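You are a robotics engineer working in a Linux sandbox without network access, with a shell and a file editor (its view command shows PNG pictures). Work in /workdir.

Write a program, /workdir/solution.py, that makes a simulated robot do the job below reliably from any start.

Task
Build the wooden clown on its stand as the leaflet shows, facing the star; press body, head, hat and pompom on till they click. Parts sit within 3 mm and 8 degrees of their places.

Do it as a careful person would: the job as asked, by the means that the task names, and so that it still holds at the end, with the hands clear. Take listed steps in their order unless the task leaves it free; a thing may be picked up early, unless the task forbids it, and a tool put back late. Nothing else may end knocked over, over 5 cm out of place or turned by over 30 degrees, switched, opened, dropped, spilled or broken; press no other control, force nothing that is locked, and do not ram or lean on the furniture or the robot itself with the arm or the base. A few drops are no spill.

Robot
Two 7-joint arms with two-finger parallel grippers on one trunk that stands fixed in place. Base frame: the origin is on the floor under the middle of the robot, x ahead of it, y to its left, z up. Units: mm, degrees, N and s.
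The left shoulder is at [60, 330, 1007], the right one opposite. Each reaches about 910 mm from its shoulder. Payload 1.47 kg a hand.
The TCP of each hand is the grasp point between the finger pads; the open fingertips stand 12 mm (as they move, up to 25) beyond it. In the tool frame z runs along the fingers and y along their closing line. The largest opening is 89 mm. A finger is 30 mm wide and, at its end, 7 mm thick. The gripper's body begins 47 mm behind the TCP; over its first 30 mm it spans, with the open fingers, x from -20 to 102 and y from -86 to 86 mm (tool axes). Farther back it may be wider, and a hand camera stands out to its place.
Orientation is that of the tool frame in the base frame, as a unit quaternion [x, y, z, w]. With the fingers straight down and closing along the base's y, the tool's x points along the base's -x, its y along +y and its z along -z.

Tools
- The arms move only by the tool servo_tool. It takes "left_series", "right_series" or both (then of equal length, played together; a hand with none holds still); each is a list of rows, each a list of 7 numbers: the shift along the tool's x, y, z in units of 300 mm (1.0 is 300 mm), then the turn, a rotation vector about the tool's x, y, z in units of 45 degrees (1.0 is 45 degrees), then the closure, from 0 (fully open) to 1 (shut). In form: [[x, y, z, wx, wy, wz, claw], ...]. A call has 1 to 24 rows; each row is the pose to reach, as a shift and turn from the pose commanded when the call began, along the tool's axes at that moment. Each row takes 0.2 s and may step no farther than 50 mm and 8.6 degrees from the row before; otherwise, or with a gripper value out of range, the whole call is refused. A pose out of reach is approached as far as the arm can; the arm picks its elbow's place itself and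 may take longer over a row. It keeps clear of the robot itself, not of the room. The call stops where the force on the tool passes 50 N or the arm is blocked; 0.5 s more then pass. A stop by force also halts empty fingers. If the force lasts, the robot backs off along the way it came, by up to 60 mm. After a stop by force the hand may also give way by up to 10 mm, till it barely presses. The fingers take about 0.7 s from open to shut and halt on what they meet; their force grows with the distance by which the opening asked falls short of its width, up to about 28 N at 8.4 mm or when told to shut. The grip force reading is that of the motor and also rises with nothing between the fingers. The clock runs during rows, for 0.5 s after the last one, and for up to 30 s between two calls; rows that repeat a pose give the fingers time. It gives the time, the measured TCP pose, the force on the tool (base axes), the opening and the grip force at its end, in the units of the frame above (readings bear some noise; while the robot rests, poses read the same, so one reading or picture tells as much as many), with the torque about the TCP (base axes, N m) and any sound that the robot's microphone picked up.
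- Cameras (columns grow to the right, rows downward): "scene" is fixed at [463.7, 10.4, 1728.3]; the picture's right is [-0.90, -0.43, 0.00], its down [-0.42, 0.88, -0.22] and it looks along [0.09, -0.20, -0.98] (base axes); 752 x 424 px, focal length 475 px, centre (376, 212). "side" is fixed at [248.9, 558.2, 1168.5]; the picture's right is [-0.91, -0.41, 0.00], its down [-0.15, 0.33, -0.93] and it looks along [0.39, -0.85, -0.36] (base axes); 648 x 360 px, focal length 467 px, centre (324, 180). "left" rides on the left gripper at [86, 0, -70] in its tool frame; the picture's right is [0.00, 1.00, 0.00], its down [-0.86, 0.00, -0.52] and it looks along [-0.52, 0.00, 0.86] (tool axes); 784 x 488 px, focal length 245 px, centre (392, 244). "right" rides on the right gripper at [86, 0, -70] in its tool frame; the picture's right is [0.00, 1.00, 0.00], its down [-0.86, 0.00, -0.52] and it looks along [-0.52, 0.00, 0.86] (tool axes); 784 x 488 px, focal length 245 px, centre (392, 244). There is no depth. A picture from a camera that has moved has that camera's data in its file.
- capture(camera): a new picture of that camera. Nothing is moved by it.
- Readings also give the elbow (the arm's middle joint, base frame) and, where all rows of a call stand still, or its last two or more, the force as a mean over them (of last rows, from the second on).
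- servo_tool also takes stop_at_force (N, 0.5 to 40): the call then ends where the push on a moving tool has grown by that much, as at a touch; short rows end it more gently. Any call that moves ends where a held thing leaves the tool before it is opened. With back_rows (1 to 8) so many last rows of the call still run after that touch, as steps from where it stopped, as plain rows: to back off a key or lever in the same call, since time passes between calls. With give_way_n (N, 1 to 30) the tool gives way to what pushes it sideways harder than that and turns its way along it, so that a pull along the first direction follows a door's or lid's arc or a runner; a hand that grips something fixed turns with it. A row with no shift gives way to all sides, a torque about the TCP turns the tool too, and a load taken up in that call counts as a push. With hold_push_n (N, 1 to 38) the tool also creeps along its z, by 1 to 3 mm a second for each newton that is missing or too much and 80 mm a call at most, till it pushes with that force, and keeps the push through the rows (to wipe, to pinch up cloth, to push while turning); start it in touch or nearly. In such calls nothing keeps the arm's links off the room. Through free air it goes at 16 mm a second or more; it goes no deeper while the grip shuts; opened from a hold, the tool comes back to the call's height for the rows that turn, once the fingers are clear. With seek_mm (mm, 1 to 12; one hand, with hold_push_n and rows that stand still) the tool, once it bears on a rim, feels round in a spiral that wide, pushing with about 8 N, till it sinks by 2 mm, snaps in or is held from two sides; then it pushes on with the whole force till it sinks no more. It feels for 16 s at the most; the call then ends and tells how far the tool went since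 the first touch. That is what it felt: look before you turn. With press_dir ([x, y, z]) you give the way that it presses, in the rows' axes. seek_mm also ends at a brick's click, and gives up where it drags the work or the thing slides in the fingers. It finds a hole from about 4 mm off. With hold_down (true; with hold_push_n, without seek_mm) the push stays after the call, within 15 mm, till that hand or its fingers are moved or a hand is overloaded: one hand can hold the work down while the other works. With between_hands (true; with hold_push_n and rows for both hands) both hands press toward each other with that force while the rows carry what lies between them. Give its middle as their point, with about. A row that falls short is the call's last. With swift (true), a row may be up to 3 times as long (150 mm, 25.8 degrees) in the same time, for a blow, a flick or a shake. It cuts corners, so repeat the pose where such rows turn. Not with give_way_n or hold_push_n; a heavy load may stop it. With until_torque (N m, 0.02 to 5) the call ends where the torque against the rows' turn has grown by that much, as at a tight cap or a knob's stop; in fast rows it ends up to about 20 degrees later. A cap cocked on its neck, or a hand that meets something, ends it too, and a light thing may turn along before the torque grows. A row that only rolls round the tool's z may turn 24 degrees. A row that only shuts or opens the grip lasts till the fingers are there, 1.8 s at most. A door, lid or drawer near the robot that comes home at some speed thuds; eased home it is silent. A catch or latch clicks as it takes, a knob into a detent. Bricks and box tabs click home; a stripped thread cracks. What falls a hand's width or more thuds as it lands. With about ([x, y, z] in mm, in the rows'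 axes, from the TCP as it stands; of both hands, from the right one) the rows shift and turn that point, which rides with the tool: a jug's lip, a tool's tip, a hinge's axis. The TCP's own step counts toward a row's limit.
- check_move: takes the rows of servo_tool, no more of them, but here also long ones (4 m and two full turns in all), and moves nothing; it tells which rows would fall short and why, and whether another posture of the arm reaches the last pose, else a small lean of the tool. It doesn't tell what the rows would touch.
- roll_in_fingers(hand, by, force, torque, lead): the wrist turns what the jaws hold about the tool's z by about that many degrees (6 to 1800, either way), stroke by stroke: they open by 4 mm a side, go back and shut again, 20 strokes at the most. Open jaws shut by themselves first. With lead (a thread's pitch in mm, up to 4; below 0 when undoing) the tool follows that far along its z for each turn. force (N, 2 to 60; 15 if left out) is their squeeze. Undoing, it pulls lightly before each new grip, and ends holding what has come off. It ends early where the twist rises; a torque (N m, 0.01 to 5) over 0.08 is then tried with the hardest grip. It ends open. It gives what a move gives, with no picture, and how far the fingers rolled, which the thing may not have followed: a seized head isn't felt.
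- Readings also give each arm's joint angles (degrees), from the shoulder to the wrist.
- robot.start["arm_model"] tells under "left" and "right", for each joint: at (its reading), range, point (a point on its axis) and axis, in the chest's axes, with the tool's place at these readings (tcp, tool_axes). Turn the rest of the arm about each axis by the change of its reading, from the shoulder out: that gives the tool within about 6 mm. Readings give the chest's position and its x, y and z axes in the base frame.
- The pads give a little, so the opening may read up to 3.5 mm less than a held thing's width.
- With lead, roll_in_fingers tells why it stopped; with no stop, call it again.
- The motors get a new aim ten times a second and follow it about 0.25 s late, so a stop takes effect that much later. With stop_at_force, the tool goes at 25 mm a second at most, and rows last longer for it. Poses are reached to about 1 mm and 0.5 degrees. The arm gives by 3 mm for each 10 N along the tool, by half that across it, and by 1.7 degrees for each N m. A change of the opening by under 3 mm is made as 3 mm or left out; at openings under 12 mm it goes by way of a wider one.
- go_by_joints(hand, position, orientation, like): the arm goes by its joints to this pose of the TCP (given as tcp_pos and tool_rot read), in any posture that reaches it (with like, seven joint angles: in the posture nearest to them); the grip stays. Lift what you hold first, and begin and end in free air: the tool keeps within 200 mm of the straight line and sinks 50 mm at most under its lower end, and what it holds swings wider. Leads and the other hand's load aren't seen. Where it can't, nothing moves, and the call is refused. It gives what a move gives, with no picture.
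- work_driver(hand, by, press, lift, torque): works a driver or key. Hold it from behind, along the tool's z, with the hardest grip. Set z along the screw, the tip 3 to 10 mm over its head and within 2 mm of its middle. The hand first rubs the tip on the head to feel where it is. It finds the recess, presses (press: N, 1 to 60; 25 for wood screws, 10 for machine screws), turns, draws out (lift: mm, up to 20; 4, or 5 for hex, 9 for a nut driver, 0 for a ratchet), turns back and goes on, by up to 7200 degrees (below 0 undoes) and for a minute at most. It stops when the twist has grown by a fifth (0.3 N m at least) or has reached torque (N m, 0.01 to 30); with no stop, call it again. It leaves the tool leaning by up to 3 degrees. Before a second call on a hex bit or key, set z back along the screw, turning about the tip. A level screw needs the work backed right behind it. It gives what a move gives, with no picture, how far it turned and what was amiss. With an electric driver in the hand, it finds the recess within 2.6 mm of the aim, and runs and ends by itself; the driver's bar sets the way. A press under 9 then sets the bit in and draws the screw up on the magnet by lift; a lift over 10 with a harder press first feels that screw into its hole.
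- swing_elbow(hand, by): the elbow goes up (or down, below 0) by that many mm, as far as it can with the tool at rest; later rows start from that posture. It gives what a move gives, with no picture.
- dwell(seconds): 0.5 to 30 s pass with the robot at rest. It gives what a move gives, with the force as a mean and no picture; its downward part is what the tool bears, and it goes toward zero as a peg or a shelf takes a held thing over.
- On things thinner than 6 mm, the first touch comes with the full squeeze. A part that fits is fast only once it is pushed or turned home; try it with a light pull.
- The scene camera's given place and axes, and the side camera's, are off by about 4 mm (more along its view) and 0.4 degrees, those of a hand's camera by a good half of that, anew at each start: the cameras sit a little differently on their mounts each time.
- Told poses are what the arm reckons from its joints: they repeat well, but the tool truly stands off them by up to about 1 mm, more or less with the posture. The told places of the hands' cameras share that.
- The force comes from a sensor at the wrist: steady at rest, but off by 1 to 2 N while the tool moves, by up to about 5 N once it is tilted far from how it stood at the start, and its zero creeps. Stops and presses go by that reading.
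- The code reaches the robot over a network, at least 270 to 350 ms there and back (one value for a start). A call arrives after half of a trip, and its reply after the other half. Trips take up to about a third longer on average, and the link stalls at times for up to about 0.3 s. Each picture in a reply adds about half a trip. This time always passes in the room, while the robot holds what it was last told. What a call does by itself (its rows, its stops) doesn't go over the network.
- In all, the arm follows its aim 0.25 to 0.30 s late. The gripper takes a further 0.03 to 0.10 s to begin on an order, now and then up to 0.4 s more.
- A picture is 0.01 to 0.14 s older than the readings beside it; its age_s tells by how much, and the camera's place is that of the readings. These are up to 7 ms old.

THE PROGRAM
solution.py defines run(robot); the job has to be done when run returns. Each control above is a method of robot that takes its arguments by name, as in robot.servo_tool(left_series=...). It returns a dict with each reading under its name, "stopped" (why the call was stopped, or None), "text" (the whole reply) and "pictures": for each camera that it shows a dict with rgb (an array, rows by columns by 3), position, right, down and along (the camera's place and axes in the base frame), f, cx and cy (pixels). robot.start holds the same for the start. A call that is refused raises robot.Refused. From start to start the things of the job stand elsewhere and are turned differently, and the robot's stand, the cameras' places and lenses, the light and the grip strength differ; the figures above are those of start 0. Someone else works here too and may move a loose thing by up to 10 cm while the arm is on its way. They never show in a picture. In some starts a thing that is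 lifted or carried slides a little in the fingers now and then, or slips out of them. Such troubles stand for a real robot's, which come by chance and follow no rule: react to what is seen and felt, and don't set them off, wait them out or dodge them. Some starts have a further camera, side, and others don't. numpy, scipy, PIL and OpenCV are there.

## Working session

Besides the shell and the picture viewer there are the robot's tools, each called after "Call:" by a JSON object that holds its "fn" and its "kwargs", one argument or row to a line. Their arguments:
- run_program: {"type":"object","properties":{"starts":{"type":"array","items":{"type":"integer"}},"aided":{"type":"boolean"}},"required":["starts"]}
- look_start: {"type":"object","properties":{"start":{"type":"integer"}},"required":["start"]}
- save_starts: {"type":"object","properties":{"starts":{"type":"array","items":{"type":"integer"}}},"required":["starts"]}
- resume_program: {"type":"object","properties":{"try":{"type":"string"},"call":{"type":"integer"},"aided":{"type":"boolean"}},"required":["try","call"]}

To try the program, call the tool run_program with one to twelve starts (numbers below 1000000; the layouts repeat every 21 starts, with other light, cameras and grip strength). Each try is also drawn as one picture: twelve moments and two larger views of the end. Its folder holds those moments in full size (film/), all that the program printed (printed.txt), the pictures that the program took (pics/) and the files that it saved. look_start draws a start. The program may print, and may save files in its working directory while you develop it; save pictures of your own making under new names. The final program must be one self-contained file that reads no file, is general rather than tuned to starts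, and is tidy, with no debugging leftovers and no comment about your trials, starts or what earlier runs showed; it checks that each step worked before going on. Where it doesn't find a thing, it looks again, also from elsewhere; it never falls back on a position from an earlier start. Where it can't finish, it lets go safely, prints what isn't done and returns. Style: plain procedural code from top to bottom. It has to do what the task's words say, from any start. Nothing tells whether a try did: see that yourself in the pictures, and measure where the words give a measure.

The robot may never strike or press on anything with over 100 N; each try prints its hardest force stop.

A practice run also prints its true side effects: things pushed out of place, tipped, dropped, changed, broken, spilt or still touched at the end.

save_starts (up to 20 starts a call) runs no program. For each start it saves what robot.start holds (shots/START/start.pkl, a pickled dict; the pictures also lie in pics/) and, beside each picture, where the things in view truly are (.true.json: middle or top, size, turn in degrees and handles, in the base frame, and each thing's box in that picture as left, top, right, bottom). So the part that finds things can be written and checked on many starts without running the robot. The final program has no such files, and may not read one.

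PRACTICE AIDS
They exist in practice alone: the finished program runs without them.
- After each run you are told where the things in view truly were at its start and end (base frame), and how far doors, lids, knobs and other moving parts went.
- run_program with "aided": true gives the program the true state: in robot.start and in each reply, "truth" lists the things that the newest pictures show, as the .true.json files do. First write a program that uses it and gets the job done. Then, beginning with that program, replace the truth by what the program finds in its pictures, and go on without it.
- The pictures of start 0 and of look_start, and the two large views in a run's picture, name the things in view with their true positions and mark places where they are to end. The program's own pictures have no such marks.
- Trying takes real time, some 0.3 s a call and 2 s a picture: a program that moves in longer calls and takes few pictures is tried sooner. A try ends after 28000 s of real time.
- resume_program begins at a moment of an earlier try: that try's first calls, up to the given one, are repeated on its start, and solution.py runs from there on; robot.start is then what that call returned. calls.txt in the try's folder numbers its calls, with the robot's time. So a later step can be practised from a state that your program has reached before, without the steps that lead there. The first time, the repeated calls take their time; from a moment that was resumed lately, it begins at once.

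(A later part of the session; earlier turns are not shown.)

Call:
{"fn": "run_program", "kwargs": {
  "starts": [42,43,44,46,47,48,50,51,53,54],
  "aided": true
}}

```text
start 42: the program ran to its end; ended at 1778 s after 1081 calls; force stops 0; side effects: none; picture: runs/019_start42/film.png
truly, at the start (base frame, mm): doll stand middle [660.0, -175.0, 777.0], turned -168.0 degrees; clown shoe middle [775.0, -90.0, 747.0], turned 135.0 degrees; ankle frill middle [559.0, -165.0, 744.0], turned 176.0 degrees; striped leg bead middle [650.0, 77.0, 752.0], turned -154.0 degrees; clown arm middle [504.0, -75.0, 745.0], turned -81.0 degrees; clown shoe middle [739.0, -407.0, 747.0], turned 143.0 degrees; ankle frill middle [565.0, -252.0, 744.0], turned 79.0 degrees; striped leg bead middle [513.0, -242.0, 752.0], turned -79.0 degrees; clown arm middle [568.0, 100.0, 745.0], turned 151.0 degrees; neck ruff middle [546.0, -413.0, 744.0], turned -92.0 degrees; yarn hair ring middle [740.0, -287.0, 744.0], turned -79.0 degrees; wooden balloon middle [725.0, 17.0, 801.0], turned -90.0 degrees; clown body middle [677.0, -62.0, 759.0], turned 81.0 degrees; clown head middle [631.0, -269.0, 756.0], turned 119.0 degrees; clown hat middle [541.0, -330.0, 756.0], turned 13.0 degrees; pompom middle [663.0, -442.0, 748.0], turned -4.0 degrees
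truly, at the end (base frame, mm): doll stand middle [660.0, -176.0, 777.0], turned -168.0 degrees; clown shoe middle [643.0, -170.0, 760.0], turned -167.0 degrees; ankle frill middle [646.0, -180.0, 771.0], turned -51.0 degrees; striped leg bead middle [645.0, -180.0, 787.0], turned 97.0 degrees; clown arm middle [697.0, -167.0, 840.0], turned 16.0 degrees; clown shoe middle [673.0, -163.0, 760.0], turned -167.0 degrees; ankle frill middle [675.0, -173.0, 771.0], turned 70.0 degrees; striped leg bead middle [675.0, -174.0, 787.0], turned -29.0 degrees; clown arm middle [623.0, -185.0, 840.0], turned -165.0 degrees; neck ruff middle [660.0, -177.0, 857.0], turned 10.0 degrees; yarn hair ring middle [661.0, -176.0, 905.0], turned 153.0 degrees; wooden balloon middle [624.0, -210.0, 800.0], turned -18.0 degrees; clown body middle [660.0, -176.0, 837.0], turned -168.0 degrees; clown head middle [660.0, -173.0, 891.0], turned -167.0 degrees; clown hat middle [660.0, -176.0, 926.0], turned -168.0 degrees; pompom middle [660.0, -176.0, 943.0], turned 166.0 degrees
the stand is not where it was
the ruff missed its peg
the ruff missed its peg
the pompom is not where it was
the balloon missed its peg
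the clown is built

start 43: the program ran to its end; ended at 1672 s after 981 calls; force stops 0; side effects: none; picture: runs/019_start43/film.png
truly, at the start (base frame, mm): doll stand middle [677.0, -168.0, 777.0], turned -107.0 degrees; clown shoe middle [760.0, -48.0, 747.0], turned -97.0 degrees; ankle frill middle [784.0, -197.0, 744.0], turned 35.0 degrees; striped leg bead middle [535.0, -209.0, 752.0], turned 138.0 degrees; clown arm middle [537.0, -249.0, 752.0], turned -148.0 degrees; clown shoe middle [581.0, -70.0, 747.0], turned 67.0 degrees; ankle frill middle [698.0, -68.0, 744.0], turned 155.0 degrees; striped leg bead middle [561.0, 91.0, 752.0], turned -44.0 degrees; clown arm middle [676.0, -383.0, 750.0], turned -13.0 degrees; neck ruff middle [534.0, -343.0, 744.0], turned 154.0 degrees; yarn hair ring middle [777.0, -475.0, 744.0], turned -125.0 degrees; wooden balloon middle [725.0, 17.0, 801.0], turned -90.0 degrees; clown body middle [672.0, -472.0, 759.0], turned 106.0 degrees; clown head middle [775.0, -343.0, 756.0], turned -22.0 degrees; clown hat middle [605.0, -387.0, 756.0], turned 151.0 degrees; pompom middle [654.0, -292.0, 748.0], turned 61.0 degrees
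truly, at the end (base frame, mm): doll stand middle [676.0, -170.0, 777.0], turned -107.0 degrees; clown shoe middle [671.0, -153.0, 760.0], turned -108.0 degrees; ankle frill middle [672.0, -185.0, 771.0], turned -81.0 degrees; striped leg bead middle [679.0, -155.0, 787.0], turned 112.0 degrees; clown arm middle [664.0, -206.0, 840.0], turned -107.0 degrees; clown shoe middle [662.0, -181.0, 760.0], turned -107.0 degrees; ankle frill middle [680.0, -156.0, 771.0], turned 166.0 degrees; striped leg bead middle [671.0, -184.0, 787.0], turned 45.0 degrees; clown arm middle [686.0, -134.0, 840.0], turned 75.0 degrees; neck ruff middle [676.0, -170.0, 857.0], turned -73.0 degrees; yarn hair ring middle [676.0, -169.0, 905.0], turned -118.0 degrees; wooden balloon middle [687.0, -217.0, 800.0], turned 48.0 degrees; clown body middle [676.0, -170.0, 837.0], turned -107.0 degrees; clown head middle [673.0, -169.0, 891.0], turned -107.0 degrees; clown hat middle [676.0, -169.0, 926.0], turned -108.0 degrees; pompom middle [676.0, -169.0, 943.0], turned 89.0 degrees
the head has slid in the fingers
the clown is built

start 44: the program ran to its end; ended at 309 s after 119 calls; force stops 0; side effects: none; picture: runs/019_start44/film.png
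truly, at the start (base frame, mm): doll stand middle [680.0, -122.0, 777.0], turned -96.0 degrees; clown shoe middle [568.0, 151.0, 747.0], turned 13.0 degrees; ankle frill middle [528.0, -79.0, 744.0], turned 133.0 degrees; striped leg bead middle [815.0, 58.0, 752.0], turned -47.0 degrees; clown arm middle [615.0, -28.0, 750.0], turned 7.0 degrees; clown shoe middle [545.0, -156.0, 747.0], turned -36.0 degrees; ankle frill middle [582.0, -44.0, 744.0], turned 42.0 degrees; striped leg bead middle [682.0, -5.0, 752.0], turned -60.0 degrees; clown arm middle [726.0, -37.0, 750.0], turned -46.0 degrees; neck ruff middle [578.0, -306.0, 744.0], turned -85.0 degrees; yarn hair ring middle [585.0, -232.0, 744.0], turned -106.0 degrees; wooden balloon middle [725.0, 67.0, 801.0], turned -90.0 degrees; clown body middle [758.0, -255.0, 759.0], turned 90.0 degrees; clown head middle [713.0, -326.0, 756.0], turned 66.0 degrees; clown hat middle [548.0, -388.0, 756.0], turned 32.0 degrees; pompom middle [648.0, 124.0, 748.0], turned 103.0 degrees
truly, at the end (base frame, mm): doll stand middle [681.0, -121.0, 777.0], turned -96.0 degrees; clown shoe middle [672.0, -108.0, 810.0], turned -81.0 degrees; ankle frill middle [528.0, -79.0, 744.0], turned 133.0 degrees; striped leg bead middle [815.0, 58.0, 752.0], turned -47.0 degrees; clown arm middle [615.0, -28.0, 750.0], turned 7.0 degrees; clown shoe middle [545.0, -156.0, 747.0], turned -36.0 degrees; ankle frill middle [582.0, -44.0, 744.0], turned 42.0 degrees; striped leg bead middle [682.0, -5.0, 752.0], turned -60.0 degrees; clown arm middle [726.0, -37.0, 750.0], turned -46.0 degrees; neck ruff middle [578.0, -306.0, 744.0], turned -85.0 degrees; yarn hair ring middle [585.0, -232.0, 744.0], turned -106.0 degrees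; wooden balloon middle [725.0, 67.0, 801.0], turned -90.0 degrees; clown body middle [758.0, -255.0, 759.0], turned 90.0 degrees; clown head middle [713.0, -326.0, 756.0], turned 66.0 degrees; clown hat middle [548.0, -388.0, 756.0], turned 32.0 degrees; pompom middle [648.0, 124.0, 748.0], turned 103.0 degrees
the shoe slipped out of the right hand
the left arm was stopped on its way
no free way for the left arm
no free way for the left arm
no free way for the left arm
no free way for the left arm
no free way for the left arm
no free way for the left arm
no free way for the left arm
no free way for the left arm
no free way for the left arm
no free way for the left arm
no free way for the left arm
no free way for the left arm
no free way for the left arm
no free way for the left arm
no free way for the left arm
no free way for the left arm
no free way for the left arm
no free way for the left arm
no free way for the left arm
no free way for the left arm
no free way for the left arm
no free way for the left arm
no free way for the left arm
no free way for the left arm
no free way for the left arm
no free way for the left arm
not done: the balloon is not mounted
not done: the body is not mounted
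not done: the head is not mounted
not done: the ruff is not mounted
not done: the hair is not mounted
not done: the shoe is not checked
not done: the shoe is not mounted
not done: the arm is not mounted
not done: the arm is not mounted
not done: the bead is not mounted
not done: the bead is not mounted
not done: the frill is not mounted
not done: the frill is not mounted
not done: the pompom is not mounted
not done: the hat is not mounted
the clown is not finished

start 46: the program ran to its end; ended at 1655 s after 992 calls; force stops 0; side effects: none; picture: runs/019_start46/film.png
truly, at the start (base frame, mm): doll stand middle [698.0, -105.0, 777.0], turned 173.0 degrees; clown shoe middle [524.0, 100.0, 747.0], turned 141.0 degrees; ankle frill middle [537.0, -43.0, 744.0], turned -142.0 degrees; striped leg bead middle [692.0, 136.0, 752.0], turned -63.0 degrees; clown arm middle [759.0, 50.0, 750.0], turned -176.0 degrees; clown shoe middle [829.0, -401.0, 747.0], turned 166.0 degrees; ankle frill middle [581.0, -315.0, 744.0], turned 121.0 degrees; striped leg bead middle [569.0, 165.0, 752.0], turned 154.0 degrees; clown arm middle [636.0, -38.0, 750.0], turned 73.0 degrees; neck ruff middle [539.0, -379.0, 744.0], turned -173.0 degrees; yarn hair ring middle [551.0, -180.0, 744.0], turned 29.0 degrees; wooden balloon middle [725.0, 67.0, 801.0], turned -90.0 degrees; clown body middle [674.0, -209.0, 759.0], turned 86.0 degrees; clown head middle [765.0, -288.0, 756.0], turned -108.0 degrees; clown hat middle [658.0, -382.0, 756.0], turned -40.0 degrees; pompom middle [796.0, -59.0, 748.0], turned 101.0 degrees
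truly, at the end (base frame, mm): doll stand middle [696.0, -109.0, 777.0], turned 171.0 degrees; clown shoe middle [682.0, -96.0, 760.0], turned 171.0 degrees; ankle frill middle [711.0, -112.0, 771.0], turned -47.0 degrees; striped leg bead middle [681.0, -107.0, 787.0], turned -85.0 degrees; clown arm middle [733.0, -114.0, 840.0], turned -5.0 degrees; clown shoe middle [713.0, -102.0, 760.0], turned 170.0 degrees; ankle frill middle [681.0, -106.0, 771.0], turned 167.0 degrees; striped leg bead middle [711.0, -111.0, 787.0], turned 39.0 degrees; clown arm middle [658.0, -103.0, 840.0], turned 170.0 degrees; neck ruff middle [696.0, -108.0, 857.0], turned -110.0 degrees; yarn hair ring middle [696.0, -108.0, 905.0], turned -11.0 degrees; wooden balloon middle [650.0, -134.0, 800.0], turned -20.0 degrees; clown body middle [696.0, -109.0, 837.0], turned 171.0 degrees; clown head middle [696.0, -106.0, 891.0], turned 173.0 degrees; clown hat middle [696.0, -109.0, 926.0], turned 74.0 degrees; pompom middle [696.0, -109.0, 943.0], turned 179.0 degrees
the clown is built

start 47: the program ran to its end; ended at 1976 s after 1092 calls; force stops 0; side effects: none; picture: runs/019_start47/film.png
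truly, at the start (base frame, mm): doll stand middle [669.0, -18.0, 777.0], turned -80.0 degrees; clown shoe middle [545.0, -324.0, 747.0], turned 89.0 degrees; ankle frill middle [781.0, -59.0, 744.0], turned -60.0 degrees; striped leg bead middle [673.0, 180.0, 752.0], turned -120.0 degrees; clown arm middle [569.0, 57.0, 750.0], turned 125.0 degrees; clown shoe middle [797.0, -199.0, 747.0], turned 175.0 degrees; ankle frill middle [743.0, -185.0, 744.0], turned 81.0 degrees; striped leg bead middle [576.0, 176.0, 752.0], turned 77.0 degrees; clown arm middle [774.0, 105.0, 745.0], turned 171.0 degrees; neck ruff middle [613.0, -143.0, 744.0], turned 21.0 degrees; yarn hair ring middle [566.0, -216.0, 744.0], turned -176.0 degrees; wooden balloon middle [725.0, 117.0, 801.0], turned -90.0 degrees; clown body middle [643.0, -296.0, 759.0], turned -94.0 degrees; clown head middle [750.0, -292.0, 756.0], turned -152.0 degrees; clown hat middle [765.0, -110.0, 756.0], turned -74.0 degrees; pompom middle [588.0, 53.0, 748.0], turned 108.0 degrees
truly, at the end (base frame, mm): doll stand middle [670.0, -16.0, 777.0], turned -80.0 degrees; clown shoe middle [658.0, -3.0, 760.0], turned -80.0 degrees; ankle frill middle [673.0, -30.0, 771.0], turned -66.0 degrees; striped leg bead middle [668.0, -1.0, 787.0], turned -165.0 degrees; clown arm middle [664.0, 21.0, 840.0], turned 98.0 degrees; clown shoe middle [663.0, -32.0, 760.0], turned -80.0 degrees; ankle frill middle [668.0, -1.0, 771.0], turned 70.0 degrees; striped leg bead middle [673.0, -31.0, 787.0], turned 93.0 degrees; clown arm middle [677.0, -53.0, 840.0], turned -78.0 degrees; neck ruff middle [670.0, -16.0, 857.0], turned 135.0 degrees; yarn hair ring middle [671.0, -15.0, 905.0], turned 156.0 degrees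; wooden balloon middle [709.0, -47.0, 800.0], turned 24.0 degrees; clown body middle [670.0, -16.0, 837.0], turned -80.0 degrees; clown head middle [668.0, -16.0, 891.0], turned -81.0 degrees; clown hat middle [671.0, -15.0, 926.0], turned 22.0 degrees; pompom middle [671.0, -15.0, 943.0], turned 74.0 degrees
the right hand got no hold of the shoe
the left hand got no hold of the arm
the arm has slid in the fingers
the arm has slid in the fingers
the hair is not where it was
the clown is built

start 48: the program ran to its end; ended at 1846 s after 1074 calls; force stops 0; side effects: none; picture: runs/019_start48/film.png
truly, at the start (base frame, mm): doll stand middle [726.0, -87.0, 777.0], turned -112.0 degrees; clown shoe middle [730.0, 54.0, 747.0], turned -53.0 degrees; ankle frill middle [539.0, 210.0, 744.0], turned -160.0 degrees; striped leg bead middle [622.0, 188.0, 752.0], turned 95.0 degrees; clown arm middle [551.0, 17.0, 751.0], turned -8.0 degrees; clown shoe middle [792.0, 56.0, 747.0], turned -134.0 degrees; ankle frill middle [599.0, -30.0, 744.0], turned -104.0 degrees; striped leg bead middle [769.0, -213.0, 752.0], turned -173.0 degrees; clown arm middle [566.0, -17.0, 752.0], turned 114.0 degrees; neck ruff middle [584.0, -174.0, 744.0], turned -121.0 degrees; yarn hair ring middle [620.0, -385.0, 744.0], turned -45.0 degrees; wooden balloon middle [725.0, 117.0, 801.0], turned -90.0 degrees; clown body middle [717.0, -344.0, 759.0], turned 173.0 degrees; clown head middle [555.0, -270.0, 756.0], turned 72.0 degrees; clown hat middle [657.0, -219.0, 756.0], turned 1.0 degrees; pompom middle [674.0, 47.0, 748.0], turned -152.0 degrees
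truly, at the end (base frame, mm): doll stand middle [726.0, -90.0, 777.0], turned -114.0 degrees; clown shoe middle [723.0, -72.0, 760.0], turned -114.0 degrees; ankle frill middle [732.0, -76.0, 771.0], turned -137.0 degrees; striped leg bead middle [731.0, -76.0, 787.0], turned 98.0 degrees; clown arm middle [741.0, -55.0, 840.0], turned 65.0 degrees; clown shoe middle [710.0, -99.0, 760.0], turned -114.0 degrees; ankle frill middle [720.0, -103.0, 771.0], turned 164.0 degrees; striped leg bead middle [719.0, -103.0, 787.0], turned -167.0 degrees; clown arm middle [711.0, -124.0, 840.0], turned -111.0 degrees; neck ruff middle [726.0, -90.0, 857.0], turned 165.0 degrees; yarn hair ring middle [726.0, -90.0, 905.0], turned 148.0 degrees; wooden balloon middle [737.0, -141.0, 800.0], turned 5.0 degrees; clown body middle [726.0, -90.0, 837.0], turned -113.0 degrees; clown head middle [723.0, -88.0, 891.0], turned -115.0 degrees; clown hat middle [726.0, -89.0, 926.0], turned 18.0 degrees; pompom middle [726.0, -89.0, 943.0], turned -111.0 degrees
the shoe slipped out of the right hand
the hair slipped out of the right hand
the clown is built

start 50: the program ran to its end; ended at 1708 s after 894 calls; force stops 0; side effects: none; picture: runs/019_start50/film.png
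truly, at the start (base frame, mm): doll stand middle [700.0, -45.0, 777.0], turned -90.0 degrees; clown shoe middle [532.0, -30.0, 747.0], turned -112.0 degrees; ankle frill middle [757.0, 46.0, 744.0], turned 51.0 degrees; striped leg bead middle [603.0, -167.0, 752.0], turned -131.0 degrees; clown arm middle [629.0, -257.0, 745.0], turned 43.0 degrees; clown shoe middle [668.0, -142.0, 747.0], turned 74.0 degrees; ankle frill middle [665.0, 190.0, 744.0], turned 106.0 degrees; striped leg bead middle [616.0, 52.0, 752.0], turned -128.0 degrees; clown arm middle [578.0, -12.0, 745.0], turned 38.0 degrees; neck ruff middle [762.0, -195.0, 744.0], turned -171.0 degrees; yarn hair ring middle [597.0, -34.0, 744.0], turned -3.0 degrees; wooden balloon middle [725.0, 117.0, 801.0], turned -90.0 degrees; clown body middle [637.0, -326.0, 759.0], turned -154.0 degrees; clown head middle [772.0, -46.0, 756.0], turned -122.0 degrees; clown hat middle [750.0, -295.0, 756.0], turned 22.0 degrees; pompom middle [510.0, 89.0, 748.0], turned 103.0 degrees
truly, at the end (base frame, mm): doll stand middle [699.0, -43.0, 777.0], turned -90.0 degrees; clown shoe middle [690.0, -58.0, 760.0], turned -89.0 degrees; ankle frill middle [699.0, -58.0, 771.0], turned -68.0 degrees; striped leg bead middle [699.0, -29.0, 787.0], turned -102.0 degrees; clown arm middle [700.0, -81.0, 840.0], turned -89.0 degrees; clown shoe middle [689.0, -28.0, 760.0], turned -91.0 degrees; ankle frill middle [699.0, -28.0, 771.0], turned 125.0 degrees; striped leg bead middle [699.0, -58.0, 787.0], turned 179.0 degrees; clown arm middle [701.0, -6.0, 840.0], turned 87.0 degrees; neck ruff middle [699.0, -43.0, 857.0], turned -115.0 degrees; yarn hair ring middle [699.0, -44.0, 905.0], turned -57.0 degrees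; wooden balloon middle [731.0, -82.0, 800.0], turned -36.0 degrees; clown body middle [699.0, -43.0, 837.0], turned -90.0 degrees; clown head middle [697.0, -43.0, 891.0], turned -90.0 degrees; clown hat middle [700.0, -43.0, 926.0], turned 27.0 degrees; pompom middle [700.0, -43.0, 943.0], turned 45.0 degrees
the clown is built

start 51: the program ran to its end; ended at 1706 s after 1019 calls; force stops 0; side effects: none; picture: runs/019_start51/film.png
truly, at the start (base frame, mm): doll stand middle [706.0, -52.0, 777.0], turned -92.0 degrees; clown shoe middle [568.0, -361.0, 747.0], turned 70.0 degrees; ankle frill middle [596.0, -208.0, 744.0], turned 27.0 degrees; striped leg bead middle [629.0, -121.0, 752.0], turned 100.0 degrees; clown arm middle [756.0, 69.0, 745.0], turned -135.0 degrees; clown shoe middle [705.0, -143.0, 747.0], turned 89.0 degrees; ankle frill middle [527.0, -141.0, 744.0], turned -56.0 degrees; striped leg bead middle [567.0, -58.0, 752.0], turned -111.0 degrees; clown arm middle [586.0, 179.0, 750.0], turned 4.0 degrees; neck ruff middle [681.0, -313.0, 744.0], turned 120.0 degrees; yarn hair ring middle [785.0, -309.0, 744.0], turned 75.0 degrees; wooden balloon middle [725.0, 117.0, 801.0], turned -90.0 degrees; clown body middle [815.0, -104.0, 759.0], turned 149.0 degrees; clown head middle [702.0, -185.0, 756.0], turned 73.0 degrees; clown hat middle [774.0, -240.0, 756.0], turned 171.0 degrees; pompom middle [628.0, 41.0, 748.0], turned -1.0 degrees
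truly, at the end (base frame, mm): doll stand middle [707.0, -48.0, 777.0], turned -94.0 degrees; clown shoe middle [697.0, -33.0, 760.0], turned -94.0 degrees; ankle frill middle [708.0, -33.0, 771.0], turned 47.0 degrees; striped leg bead middle [706.0, -64.0, 787.0], turned 116.0 degrees; clown arm middle [704.0, -86.0, 840.0], turned -94.0 degrees; clown shoe middle [696.0, -64.0, 760.0], turned -93.0 degrees; ankle frill middle [706.0, -63.0, 771.0], turned -22.0 degrees; striped leg bead middle [708.0, -33.0, 787.0], turned -57.0 degrees; clown arm middle [710.0, -11.0, 840.0], turned 84.0 degrees; neck ruff middle [707.0, -49.0, 857.0], turned -84.0 degrees; yarn hair ring middle [707.0, -49.0, 905.0], turned 103.0 degrees; wooden balloon middle [729.0, -96.0, 800.0], turned 11.0 degrees; clown body middle [707.0, -48.0, 837.0], turned -94.0 degrees; clown head middle [704.0, -48.0, 891.0], turned -93.0 degrees; clown hat middle [708.0, -49.0, 926.0], turned -151.0 degrees; pompom middle [708.0, -49.0, 943.0], turned -7.0 degrees
the shoe is not where it was
the clown is built

start 53: the program ran to its end; ended at 1759 s after 990 calls; force stops 0; side effects: none; picture: runs/019_start53/film.png
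truly, at the start (base frame, mm): doll stand middle [700.0, -45.0, 777.0], turned -90.0 degrees; clown shoe middle [763.0, -186.0, 747.0], turned 120.0 degrees; ankle frill middle [664.0, -151.0, 744.0], turned -113.0 degrees; striped leg bead middle [590.0, 185.0, 752.0], turned -82.0 degrees; clown arm middle [754.0, -59.0, 747.0], turned -122.0 degrees; clown shoe middle [586.0, -151.0, 747.0], turned -167.0 degrees; ankle frill middle [535.0, 23.0, 744.0], turned 159.0 degrees; striped leg bead middle [597.0, -4.0, 752.0], turned 143.0 degrees; clown arm middle [585.0, -51.0, 752.0], turned 134.0 degrees; neck ruff middle [554.0, -269.0, 744.0], turned 174.0 degrees; yarn hair ring middle [683.0, -335.0, 744.0], turned -179.0 degrees; wooden balloon middle [725.0, 117.0, 801.0], turned -90.0 degrees; clown body middle [782.0, 8.0, 759.0], turned -7.0 degrees; clown head middle [782.0, -335.0, 756.0], turned -26.0 degrees; clown hat middle [693.0, -225.0, 756.0], turned -114.0 degrees; pompom middle [763.0, -232.0, 748.0], turned 107.0 degrees
truly, at the end (base frame, mm): doll stand middle [700.0, -47.0, 777.0], turned -91.0 degrees; clown shoe middle [691.0, -32.0, 760.0], turned -91.0 degrees; ankle frill middle [700.0, -62.0, 771.0], turned 97.0 degrees; striped leg bead middle [700.0, -32.0, 787.0], turned -9.0 degrees; clown arm middle [701.0, -9.0, 840.0], turned 88.0 degrees; clown shoe middle [690.0, -62.0, 760.0], turned -91.0 degrees; ankle frill middle [700.0, -32.0, 771.0], turned 56.0 degrees; striped leg bead middle [700.0, -61.0, 787.0], turned 180.0 degrees; clown arm middle [700.0, -85.0, 840.0], turned -89.0 degrees; neck ruff middle [700.0, -47.0, 857.0], turned -18.0 degrees; yarn hair ring middle [700.0, -46.0, 905.0], turned -87.0 degrees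; wooden balloon middle [727.0, -94.0, 800.0], turned 14.0 degrees; clown body middle [700.0, -47.0, 837.0], turned -91.0 degrees; clown head middle [697.0, -47.0, 891.0], turned -91.0 degrees; clown hat middle [701.0, -46.0, 926.0], turned 45.0 degrees; pompom middle [701.0, -46.0, 943.0], turned 151.0 degrees
the clown is built

start 54: the program ran to its end; ended at 1629 s after 919 calls; force stops 0; side effects: none; picture: runs/019_start54/film.png
truly, at the start (base frame, mm): doll stand middle [700.0, -145.0, 777.0], turned -90.0 degrees; clown shoe middle [776.0, -308.0, 747.0], turned -132.0 degrees; ankle frill middle [650.0, -52.0, 744.0], turned -60.0 degrees; striped leg bead middle [560.0, 121.0, 752.0], turned -8.0 degrees; clown arm middle [613.0, -110.0, 745.0], turned 32.0 degrees; clown shoe middle [805.0, -83.0, 747.0], turned 122.0 degrees; ankle frill middle [565.0, -444.0, 744.0], turned -180.0 degrees; striped leg bead middle [594.0, -215.0, 752.0], turned -74.0 degrees; clown arm middle [747.0, -229.0, 745.0], turned 134.0 degrees; neck ruff middle [626.0, -293.0, 744.0], turned -80.0 degrees; yarn hair ring middle [798.0, -166.0, 744.0], turned -35.0 degrees; wooden balloon middle [725.0, 17.0, 801.0], turned -90.0 degrees; clown body middle [654.0, -451.0, 759.0], turned -116.0 degrees; clown head middle [560.0, -306.0, 756.0], turned 2.0 degrees; clown hat middle [573.0, -162.0, 756.0], turned 29.0 degrees; pompom middle [693.0, -51.0, 748.0], turned 95.0 degrees
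truly, at the end (base frame, mm): doll stand middle [696.0, -146.0, 777.0], turned -91.0 degrees; clown shoe middle [686.0, -131.0, 760.0], turned -91.0 degrees; ankle frill middle [697.0, -131.0, 771.0], turned -99.0 degrees; striped leg bead middle [697.0, -131.0, 787.0], turned 18.0 degrees; clown arm middle [695.0, -184.0, 840.0], turned -92.0 degrees; clown shoe middle [686.0, -161.0, 760.0], turned -89.0 degrees; ankle frill middle [696.0, -160.0, 771.0], turned 99.0 degrees; striped leg bead middle [696.0, -161.0, 787.0], turned -104.0 degrees; clown arm middle [697.0, -108.0, 840.0], turned 87.0 degrees; neck ruff middle [696.0, -146.0, 857.0], turned -148.0 degrees; yarn hair ring middle [696.0, -146.0, 905.0], turned -113.0 degrees; wooden balloon middle [728.0, -189.0, 800.0], turned 39.0 degrees; clown body middle [696.0, -146.0, 837.0], turned -91.0 degrees; clown head middle [694.0, -146.0, 891.0], turned -90.0 degrees; clown hat middle [697.0, -146.0, 926.0], turned 178.0 degrees; pompom middle [697.0, -146.0, 943.0], turned 133.0 degrees
the clown is built
```

```bash
cd /workdir && ./lg 019_start44 2 90 400 | grep -v -E "candidate|rival" | cut -c1-250 | head -70
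```

```text
[92|4] hop left [ 420. 380. 1080.] q [ -9. -39. -1. 138. 3. 60. -11.] dq [ 1. 0. -0. -0. -0. 0. 0.] None
[93|15] spin head by 78 votes 0.31 against -0.24
[93|16] spin head by 78 votes 0.31 against -0.24
[93|16] spin head by -54 votes -0.19 against -0.46
[93|45] room 490.0 -540.0 856.0 clutter 5438 found 17 rack 1.94 stand 1.50 balloon 1.88 body 1.67 head 1.57 ruff 1.72 hair 1.94 shoe 1.76 shoe 1.75 arm 1.71 arm 1.67 bead 1.31 bead 1.28 frill 1.33 frill 1.22 pompom 1.70 hat 0.94
[93|53] plan shoe right total 3.6 first 1.6 grips 768 34
[93|53] == shoe pick right tilt 0 width 23.0
[125|53] glide right [ 400. -329.8 1090. ] err [-0.1 0. 0. ] F [-0.1 -1. -0.4] w 44.8 
[128|53] hop right [ 576.2 -130.4 1049.5] q [ 21. 6. -0. 98. 1. 65. -33.] dq [-7. 0. 7. 0. -1. -0. 1.] None
[130|53] hop right [570.6 140.4 811.7] q [ 43. 57. -0. 57. -0. 66. -60.] dq [-1. 0. 1. -0. -1. 0. 1.] None
[131|53] picture p013 right shoe pick
[131|53] still there? shoe support 0.95 of 101 moved [ 0. -0.6 -0.1] [-0. 0. 0.1] <err [ 0.2 -0.9 -0.5] tilt 0/0 yaw 0>
[134|53] glide right [569.9 141. 799. ] err [-0.7 1.1 -0.7] F [-0.2 -0.6 -0.1] w 44.8 
[136|53] glide right [571.1 140.3 767.1] err [0.5 0.4 0.4] F [-0.4 -0.9 0.4] w 44.8 
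[138|53] glide right [571.2 140.4 767.4] err [0.1 0.1 0.3] F [-0.5 -1.1 0.2] w 22.8 
[138|53] gripped shoe opening 22.8 of 23.0
[140|53] glide right [571.5 140.5 802.5] err [0.3 0.1 0.1] F [ 0. -0.4 -0.2] w 22.8 
[140|53] picture p014 right shoe pick
[140|53] hold shoe 1 support 0.95 of 120 score 1.54 shift [-0.4 -0.1 1.1] turn [ 0.1 -0.8 -0.5] <err [-0. -1.6 -0.6] tilt 1/0 yaw -0> 
[140|53] == shoe mount right tilt 0 width 23.0
[144|53] hop right [ 661. -105. 871.3] q [21. 39. -0. 78. -0. 63. 27.] dq [-0. -0. 0. 0. 0. -0. 0.] None
[145|53] glide right [ 661.2 -105.2 855.2] err [ 0.2 -0.2 -0.1] F [-0.1 -0.7 0.1] w 22.8 
[145|53] picture p015 right shoe mount
[145|53] still there? stand support 0.86 of 213 moved [-0. -0.2 0.1] [ 0. 0. -0.] <err [-0.5 -0.3 -0.5] tilt 0/0 yaw -0>
[150|54] hop left [642.1 17. 907.8] q [ 1. 37. 13. 100. 87. 62. 18.] dq [-1. 0. 1. -0. -1. -1. 0.] None
[151|54] watch left no. 0 cost 7.0 range 218 slope 81 azimuth -87
[151|54] picture p016 left shoe mount
[151|55] route left by [0, np.int32(58), np.int32(1)] of 63 tries 2
[154|55] hop left [581.6 56.1 843.2] q [ 11. 24. 9. 115. 65. 36. -24.] dq [-1. -0. 1. -0. -0. -0. 0.] None
[156|55] hop left [565.9 99.8 875.9] q [ 23. 11. 4. 131. 43. 10. -66.] dq [-2. -0. 2. 0. -1. -0. 0.] None
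[158|55] hop left [563. -16.7 863.4] q [ 65. 26. -26. 129. 21. -16. -86.] dq [-1. -0. 1. -0. 2. 0. -3.] None
[160|55] watch left no. 1 cost 6.7 range 219 slope 64 azimuth -9
[160|55] picture p017 left shoe mount
[160|55] picture p018 right shoe mount
[160|56] hold shoe 3 support 0.85 of 216 score 1.54 shift [ 0.5 -0.8 -0.4] turn [-0.2 -1.2 -3.6] <err [-0.7 0. 0.4] tilt 1/1 yaw -3> 
[160|56] fitted shoe 0.87/214 <err [-0.5 0.1 0.6] tilt 2/1 yaw -1> stand 0.94/640 <err [-0.5 -0.3 -0.5] tilt 0/0 yaw -0> spread [0.3 0.3 0.3 0.8 0.4 0.6]
[160|56] line up: shift [ -1. 0.5 -11.4] swing 5.0
[163|56] glide right [ 660.5 -104.5 844.1] err [ 0.8 0.6 -0.4] F [-0.3 -0.9 0.2] w 0.0 stopped in row 2 (right hand): the held thing left the tool; the commanded pose is now the
[166|56] SETBACK the shoe slipped out of the right hand
[167|56] hop left [ 420. 380. 1080.] q [ -9. -39. -1. 138. 3. 60. -11.] dq [ 73. 64. -24. -9. 19. -76. -78.] stopped (right hand): the held thing left the tool; the commanded pose is now the measured one
[169|56] STOPPED stopped (right hand): the held thing left the tool; the commanded pose is now the measured one [563.1 -16.2 863.1] [ 420. 380. 1080.]
[169|56] SETBACK the left arm was stopped on its way
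[172|57] glide right [ 660.1 -104.5 859.8] err [-0.4 0.3 -0.4] F [-0.1 -0.5 -0.2] w 0.0 
[175|57] hop right [ 400. -330. 1090.] q [ -1. -44. -0. 140. 2. 64. -7.] dq [ 0. -0. -0. 0. 0. 0. 0.] None
[176|59] SETBACK no free way for the left arm
[181|61] glide right [ 399.7 -329.7 1090.1] err [-0.3 0.3 0.1] F [ 0. -0.3 0.2] w 0.0 
[181|63] SETBACK no free way for the left arm
[187|66] glide right [ 400. -330.6 1089.7] err [ 0. -0.6 -0.3] F [-0.1 -0.4 -0.1] w 0.0 
[187|68] SETBACK no free way for the left arm
[192|70] glide right [ 400.4 -330.1 1090. ] err [ 0.4 -0.1 0. ] F [-0.3 -0.6 0.2] w 0.0 
[192|71] SETBACK no free way for the left arm
[197|74] glide right [ 400.3 -330.2 1089.9] err [ 0.3 -0.2 -0.1] F [-0.4 -0.7 0.3] w 0.0 
[197|75] SETBACK no free way for the left arm
[202|77] glide right [ 400.2 -330. 1089.8] err [ 0.2 0. -0.2] F [-0.4 -0.8 0. ] w 0.0 
[202|80] SETBACK no free way for the left arm
[208|83] glide right [ 399.9 -329.1 1089.8] err [-0.1 0.9 -0.2] F [-0.1 -0.7 -0.2] w 0.0 
[208|85] SETBACK no free way for the left arm
[214|88] glide right [ 399.6 -330.6 1090.8] err [-0.4 -0.6 0.8] F [-0.4 -1. 0.1] w 0.0 
[214|90] SETBACK no free way for the left arm
[220|92] glide right [ 400.4 -330.2 1089.6] err [ 0.4 -0.2 -0.4] F [-0.2 -0.9 -0.1] w 0.0 
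[220|94] SETBACK no free way for the left arm
[224|96] glide right [ 399.9 -329.3 1089.9] err [-0.1 0.7 -0.1] F [-0.4 -0.8 0.3] w 0.0 
[224|98] SETBACK no free way for the left arm
[229|100] glide right [ 400.5 -330.2 1089.8] err [ 0.5 -0.2 -0.2] F [-0.1 -0.7 -0.3] w 0.0 
[229|101] SETBACK no free way for the left arm
[234|103] glide right [ 399.3 -330.4 1090.6] err [-0.7 -0.4 0.6] F [-0.3 -0.7 -0.2] w 0.0 
[234|106] SETBACK no free way for the left arm
[239|108] glide right [ 400.3 -330.2 1089.8] err [ 0.3 -0.2 -0.2] F [-0.3 -0.8 -0.1] w 0.0 
[239|110] SETBACK no free way for the left arm
[245|112] glide right [ 400.1 -329.2 1089.6] err [ 0.1 0.8 -0.4] F [-0.4 -1.1 0.1] w 0.0 
```

View /workdir/runs/019_start47/film.png

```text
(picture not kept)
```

```bash
cd /workdir && ls runs/019_start47 | grep -v '^p[0-9]' ; ls runs/019_start47/film; for r in runs/019*; do echo $r $(./lg ${r#runs/} 0 | grep "SEAT balloon" | tail -1 | cut -c1-140); done
```

```text
calls.txt
film
film.png
log.txt
pics
printed.txt
solution.py
00_0s.png
01_49s.png
02_97s.png
03_176s.png
04_276s.png
05_427s.png
06_676s.png
07_905s.png
08_1116s.png
09_1304s.png
10_1605s.png
11_1976s.png
runs/019_start42 [1737|272] SEAT balloon side 1.1 height 0.7 tilt 4.3 spin 0.0 None TRUE [42.3 25.8 60. ] tilt 4 yaw 150
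runs/019_start43 [1615|265] SEAT balloon side 1.0 height 1.0 tilt 4.0 spin 0.0 None TRUE [41.7 24.3 60. ] tilt 4 yaw 155
runs/019_start44
runs/019_start46 [1646|237] SEAT balloon side 1.4 height 0.9 tilt 5.0 spin 0.0 None TRUE [41.5 31.9 60. ] tilt 5 yaw 169
runs/019_start47 [1966|355] SEAT balloon side 1.7 height 0.6 tilt 5.9 spin 0.0 None TRUE [37.3 33. 60. ] tilt 7 yaw 104
runs/019_start48 [1836|307] SEAT balloon side 1.5 height 1.1 tilt 4.4 spin 0.0 None TRUE [42.1 30.8 60. ] tilt 4 yaw 119
runs/019_start50 [1700|355] SEAT balloon side 0.5 height 1.4 tilt 4.6 spin 0.0 None TRUE [39. 32. 60.] tilt 5 yaw 54
runs/019_start51 [1700|300] SEAT balloon side 0.9 height 1.3 tilt 6.1 spin 0.0 None TRUE [46.3 25.3 60. ] tilt 6 yaw 105
runs/019_start53 [1752|355] SEAT balloon side 1.0 height 1.1 tilt 4.8 spin 0.0 None TRUE [46.5 27.8 60. ] tilt 5 yaw 105
runs/019_start54 [1620|294] SEAT balloon side 1.9 height 1.1 tilt 4.0 spin 0.0 None TRUE [42.4 32.7 60. ] tilt 4 yaw 130
```

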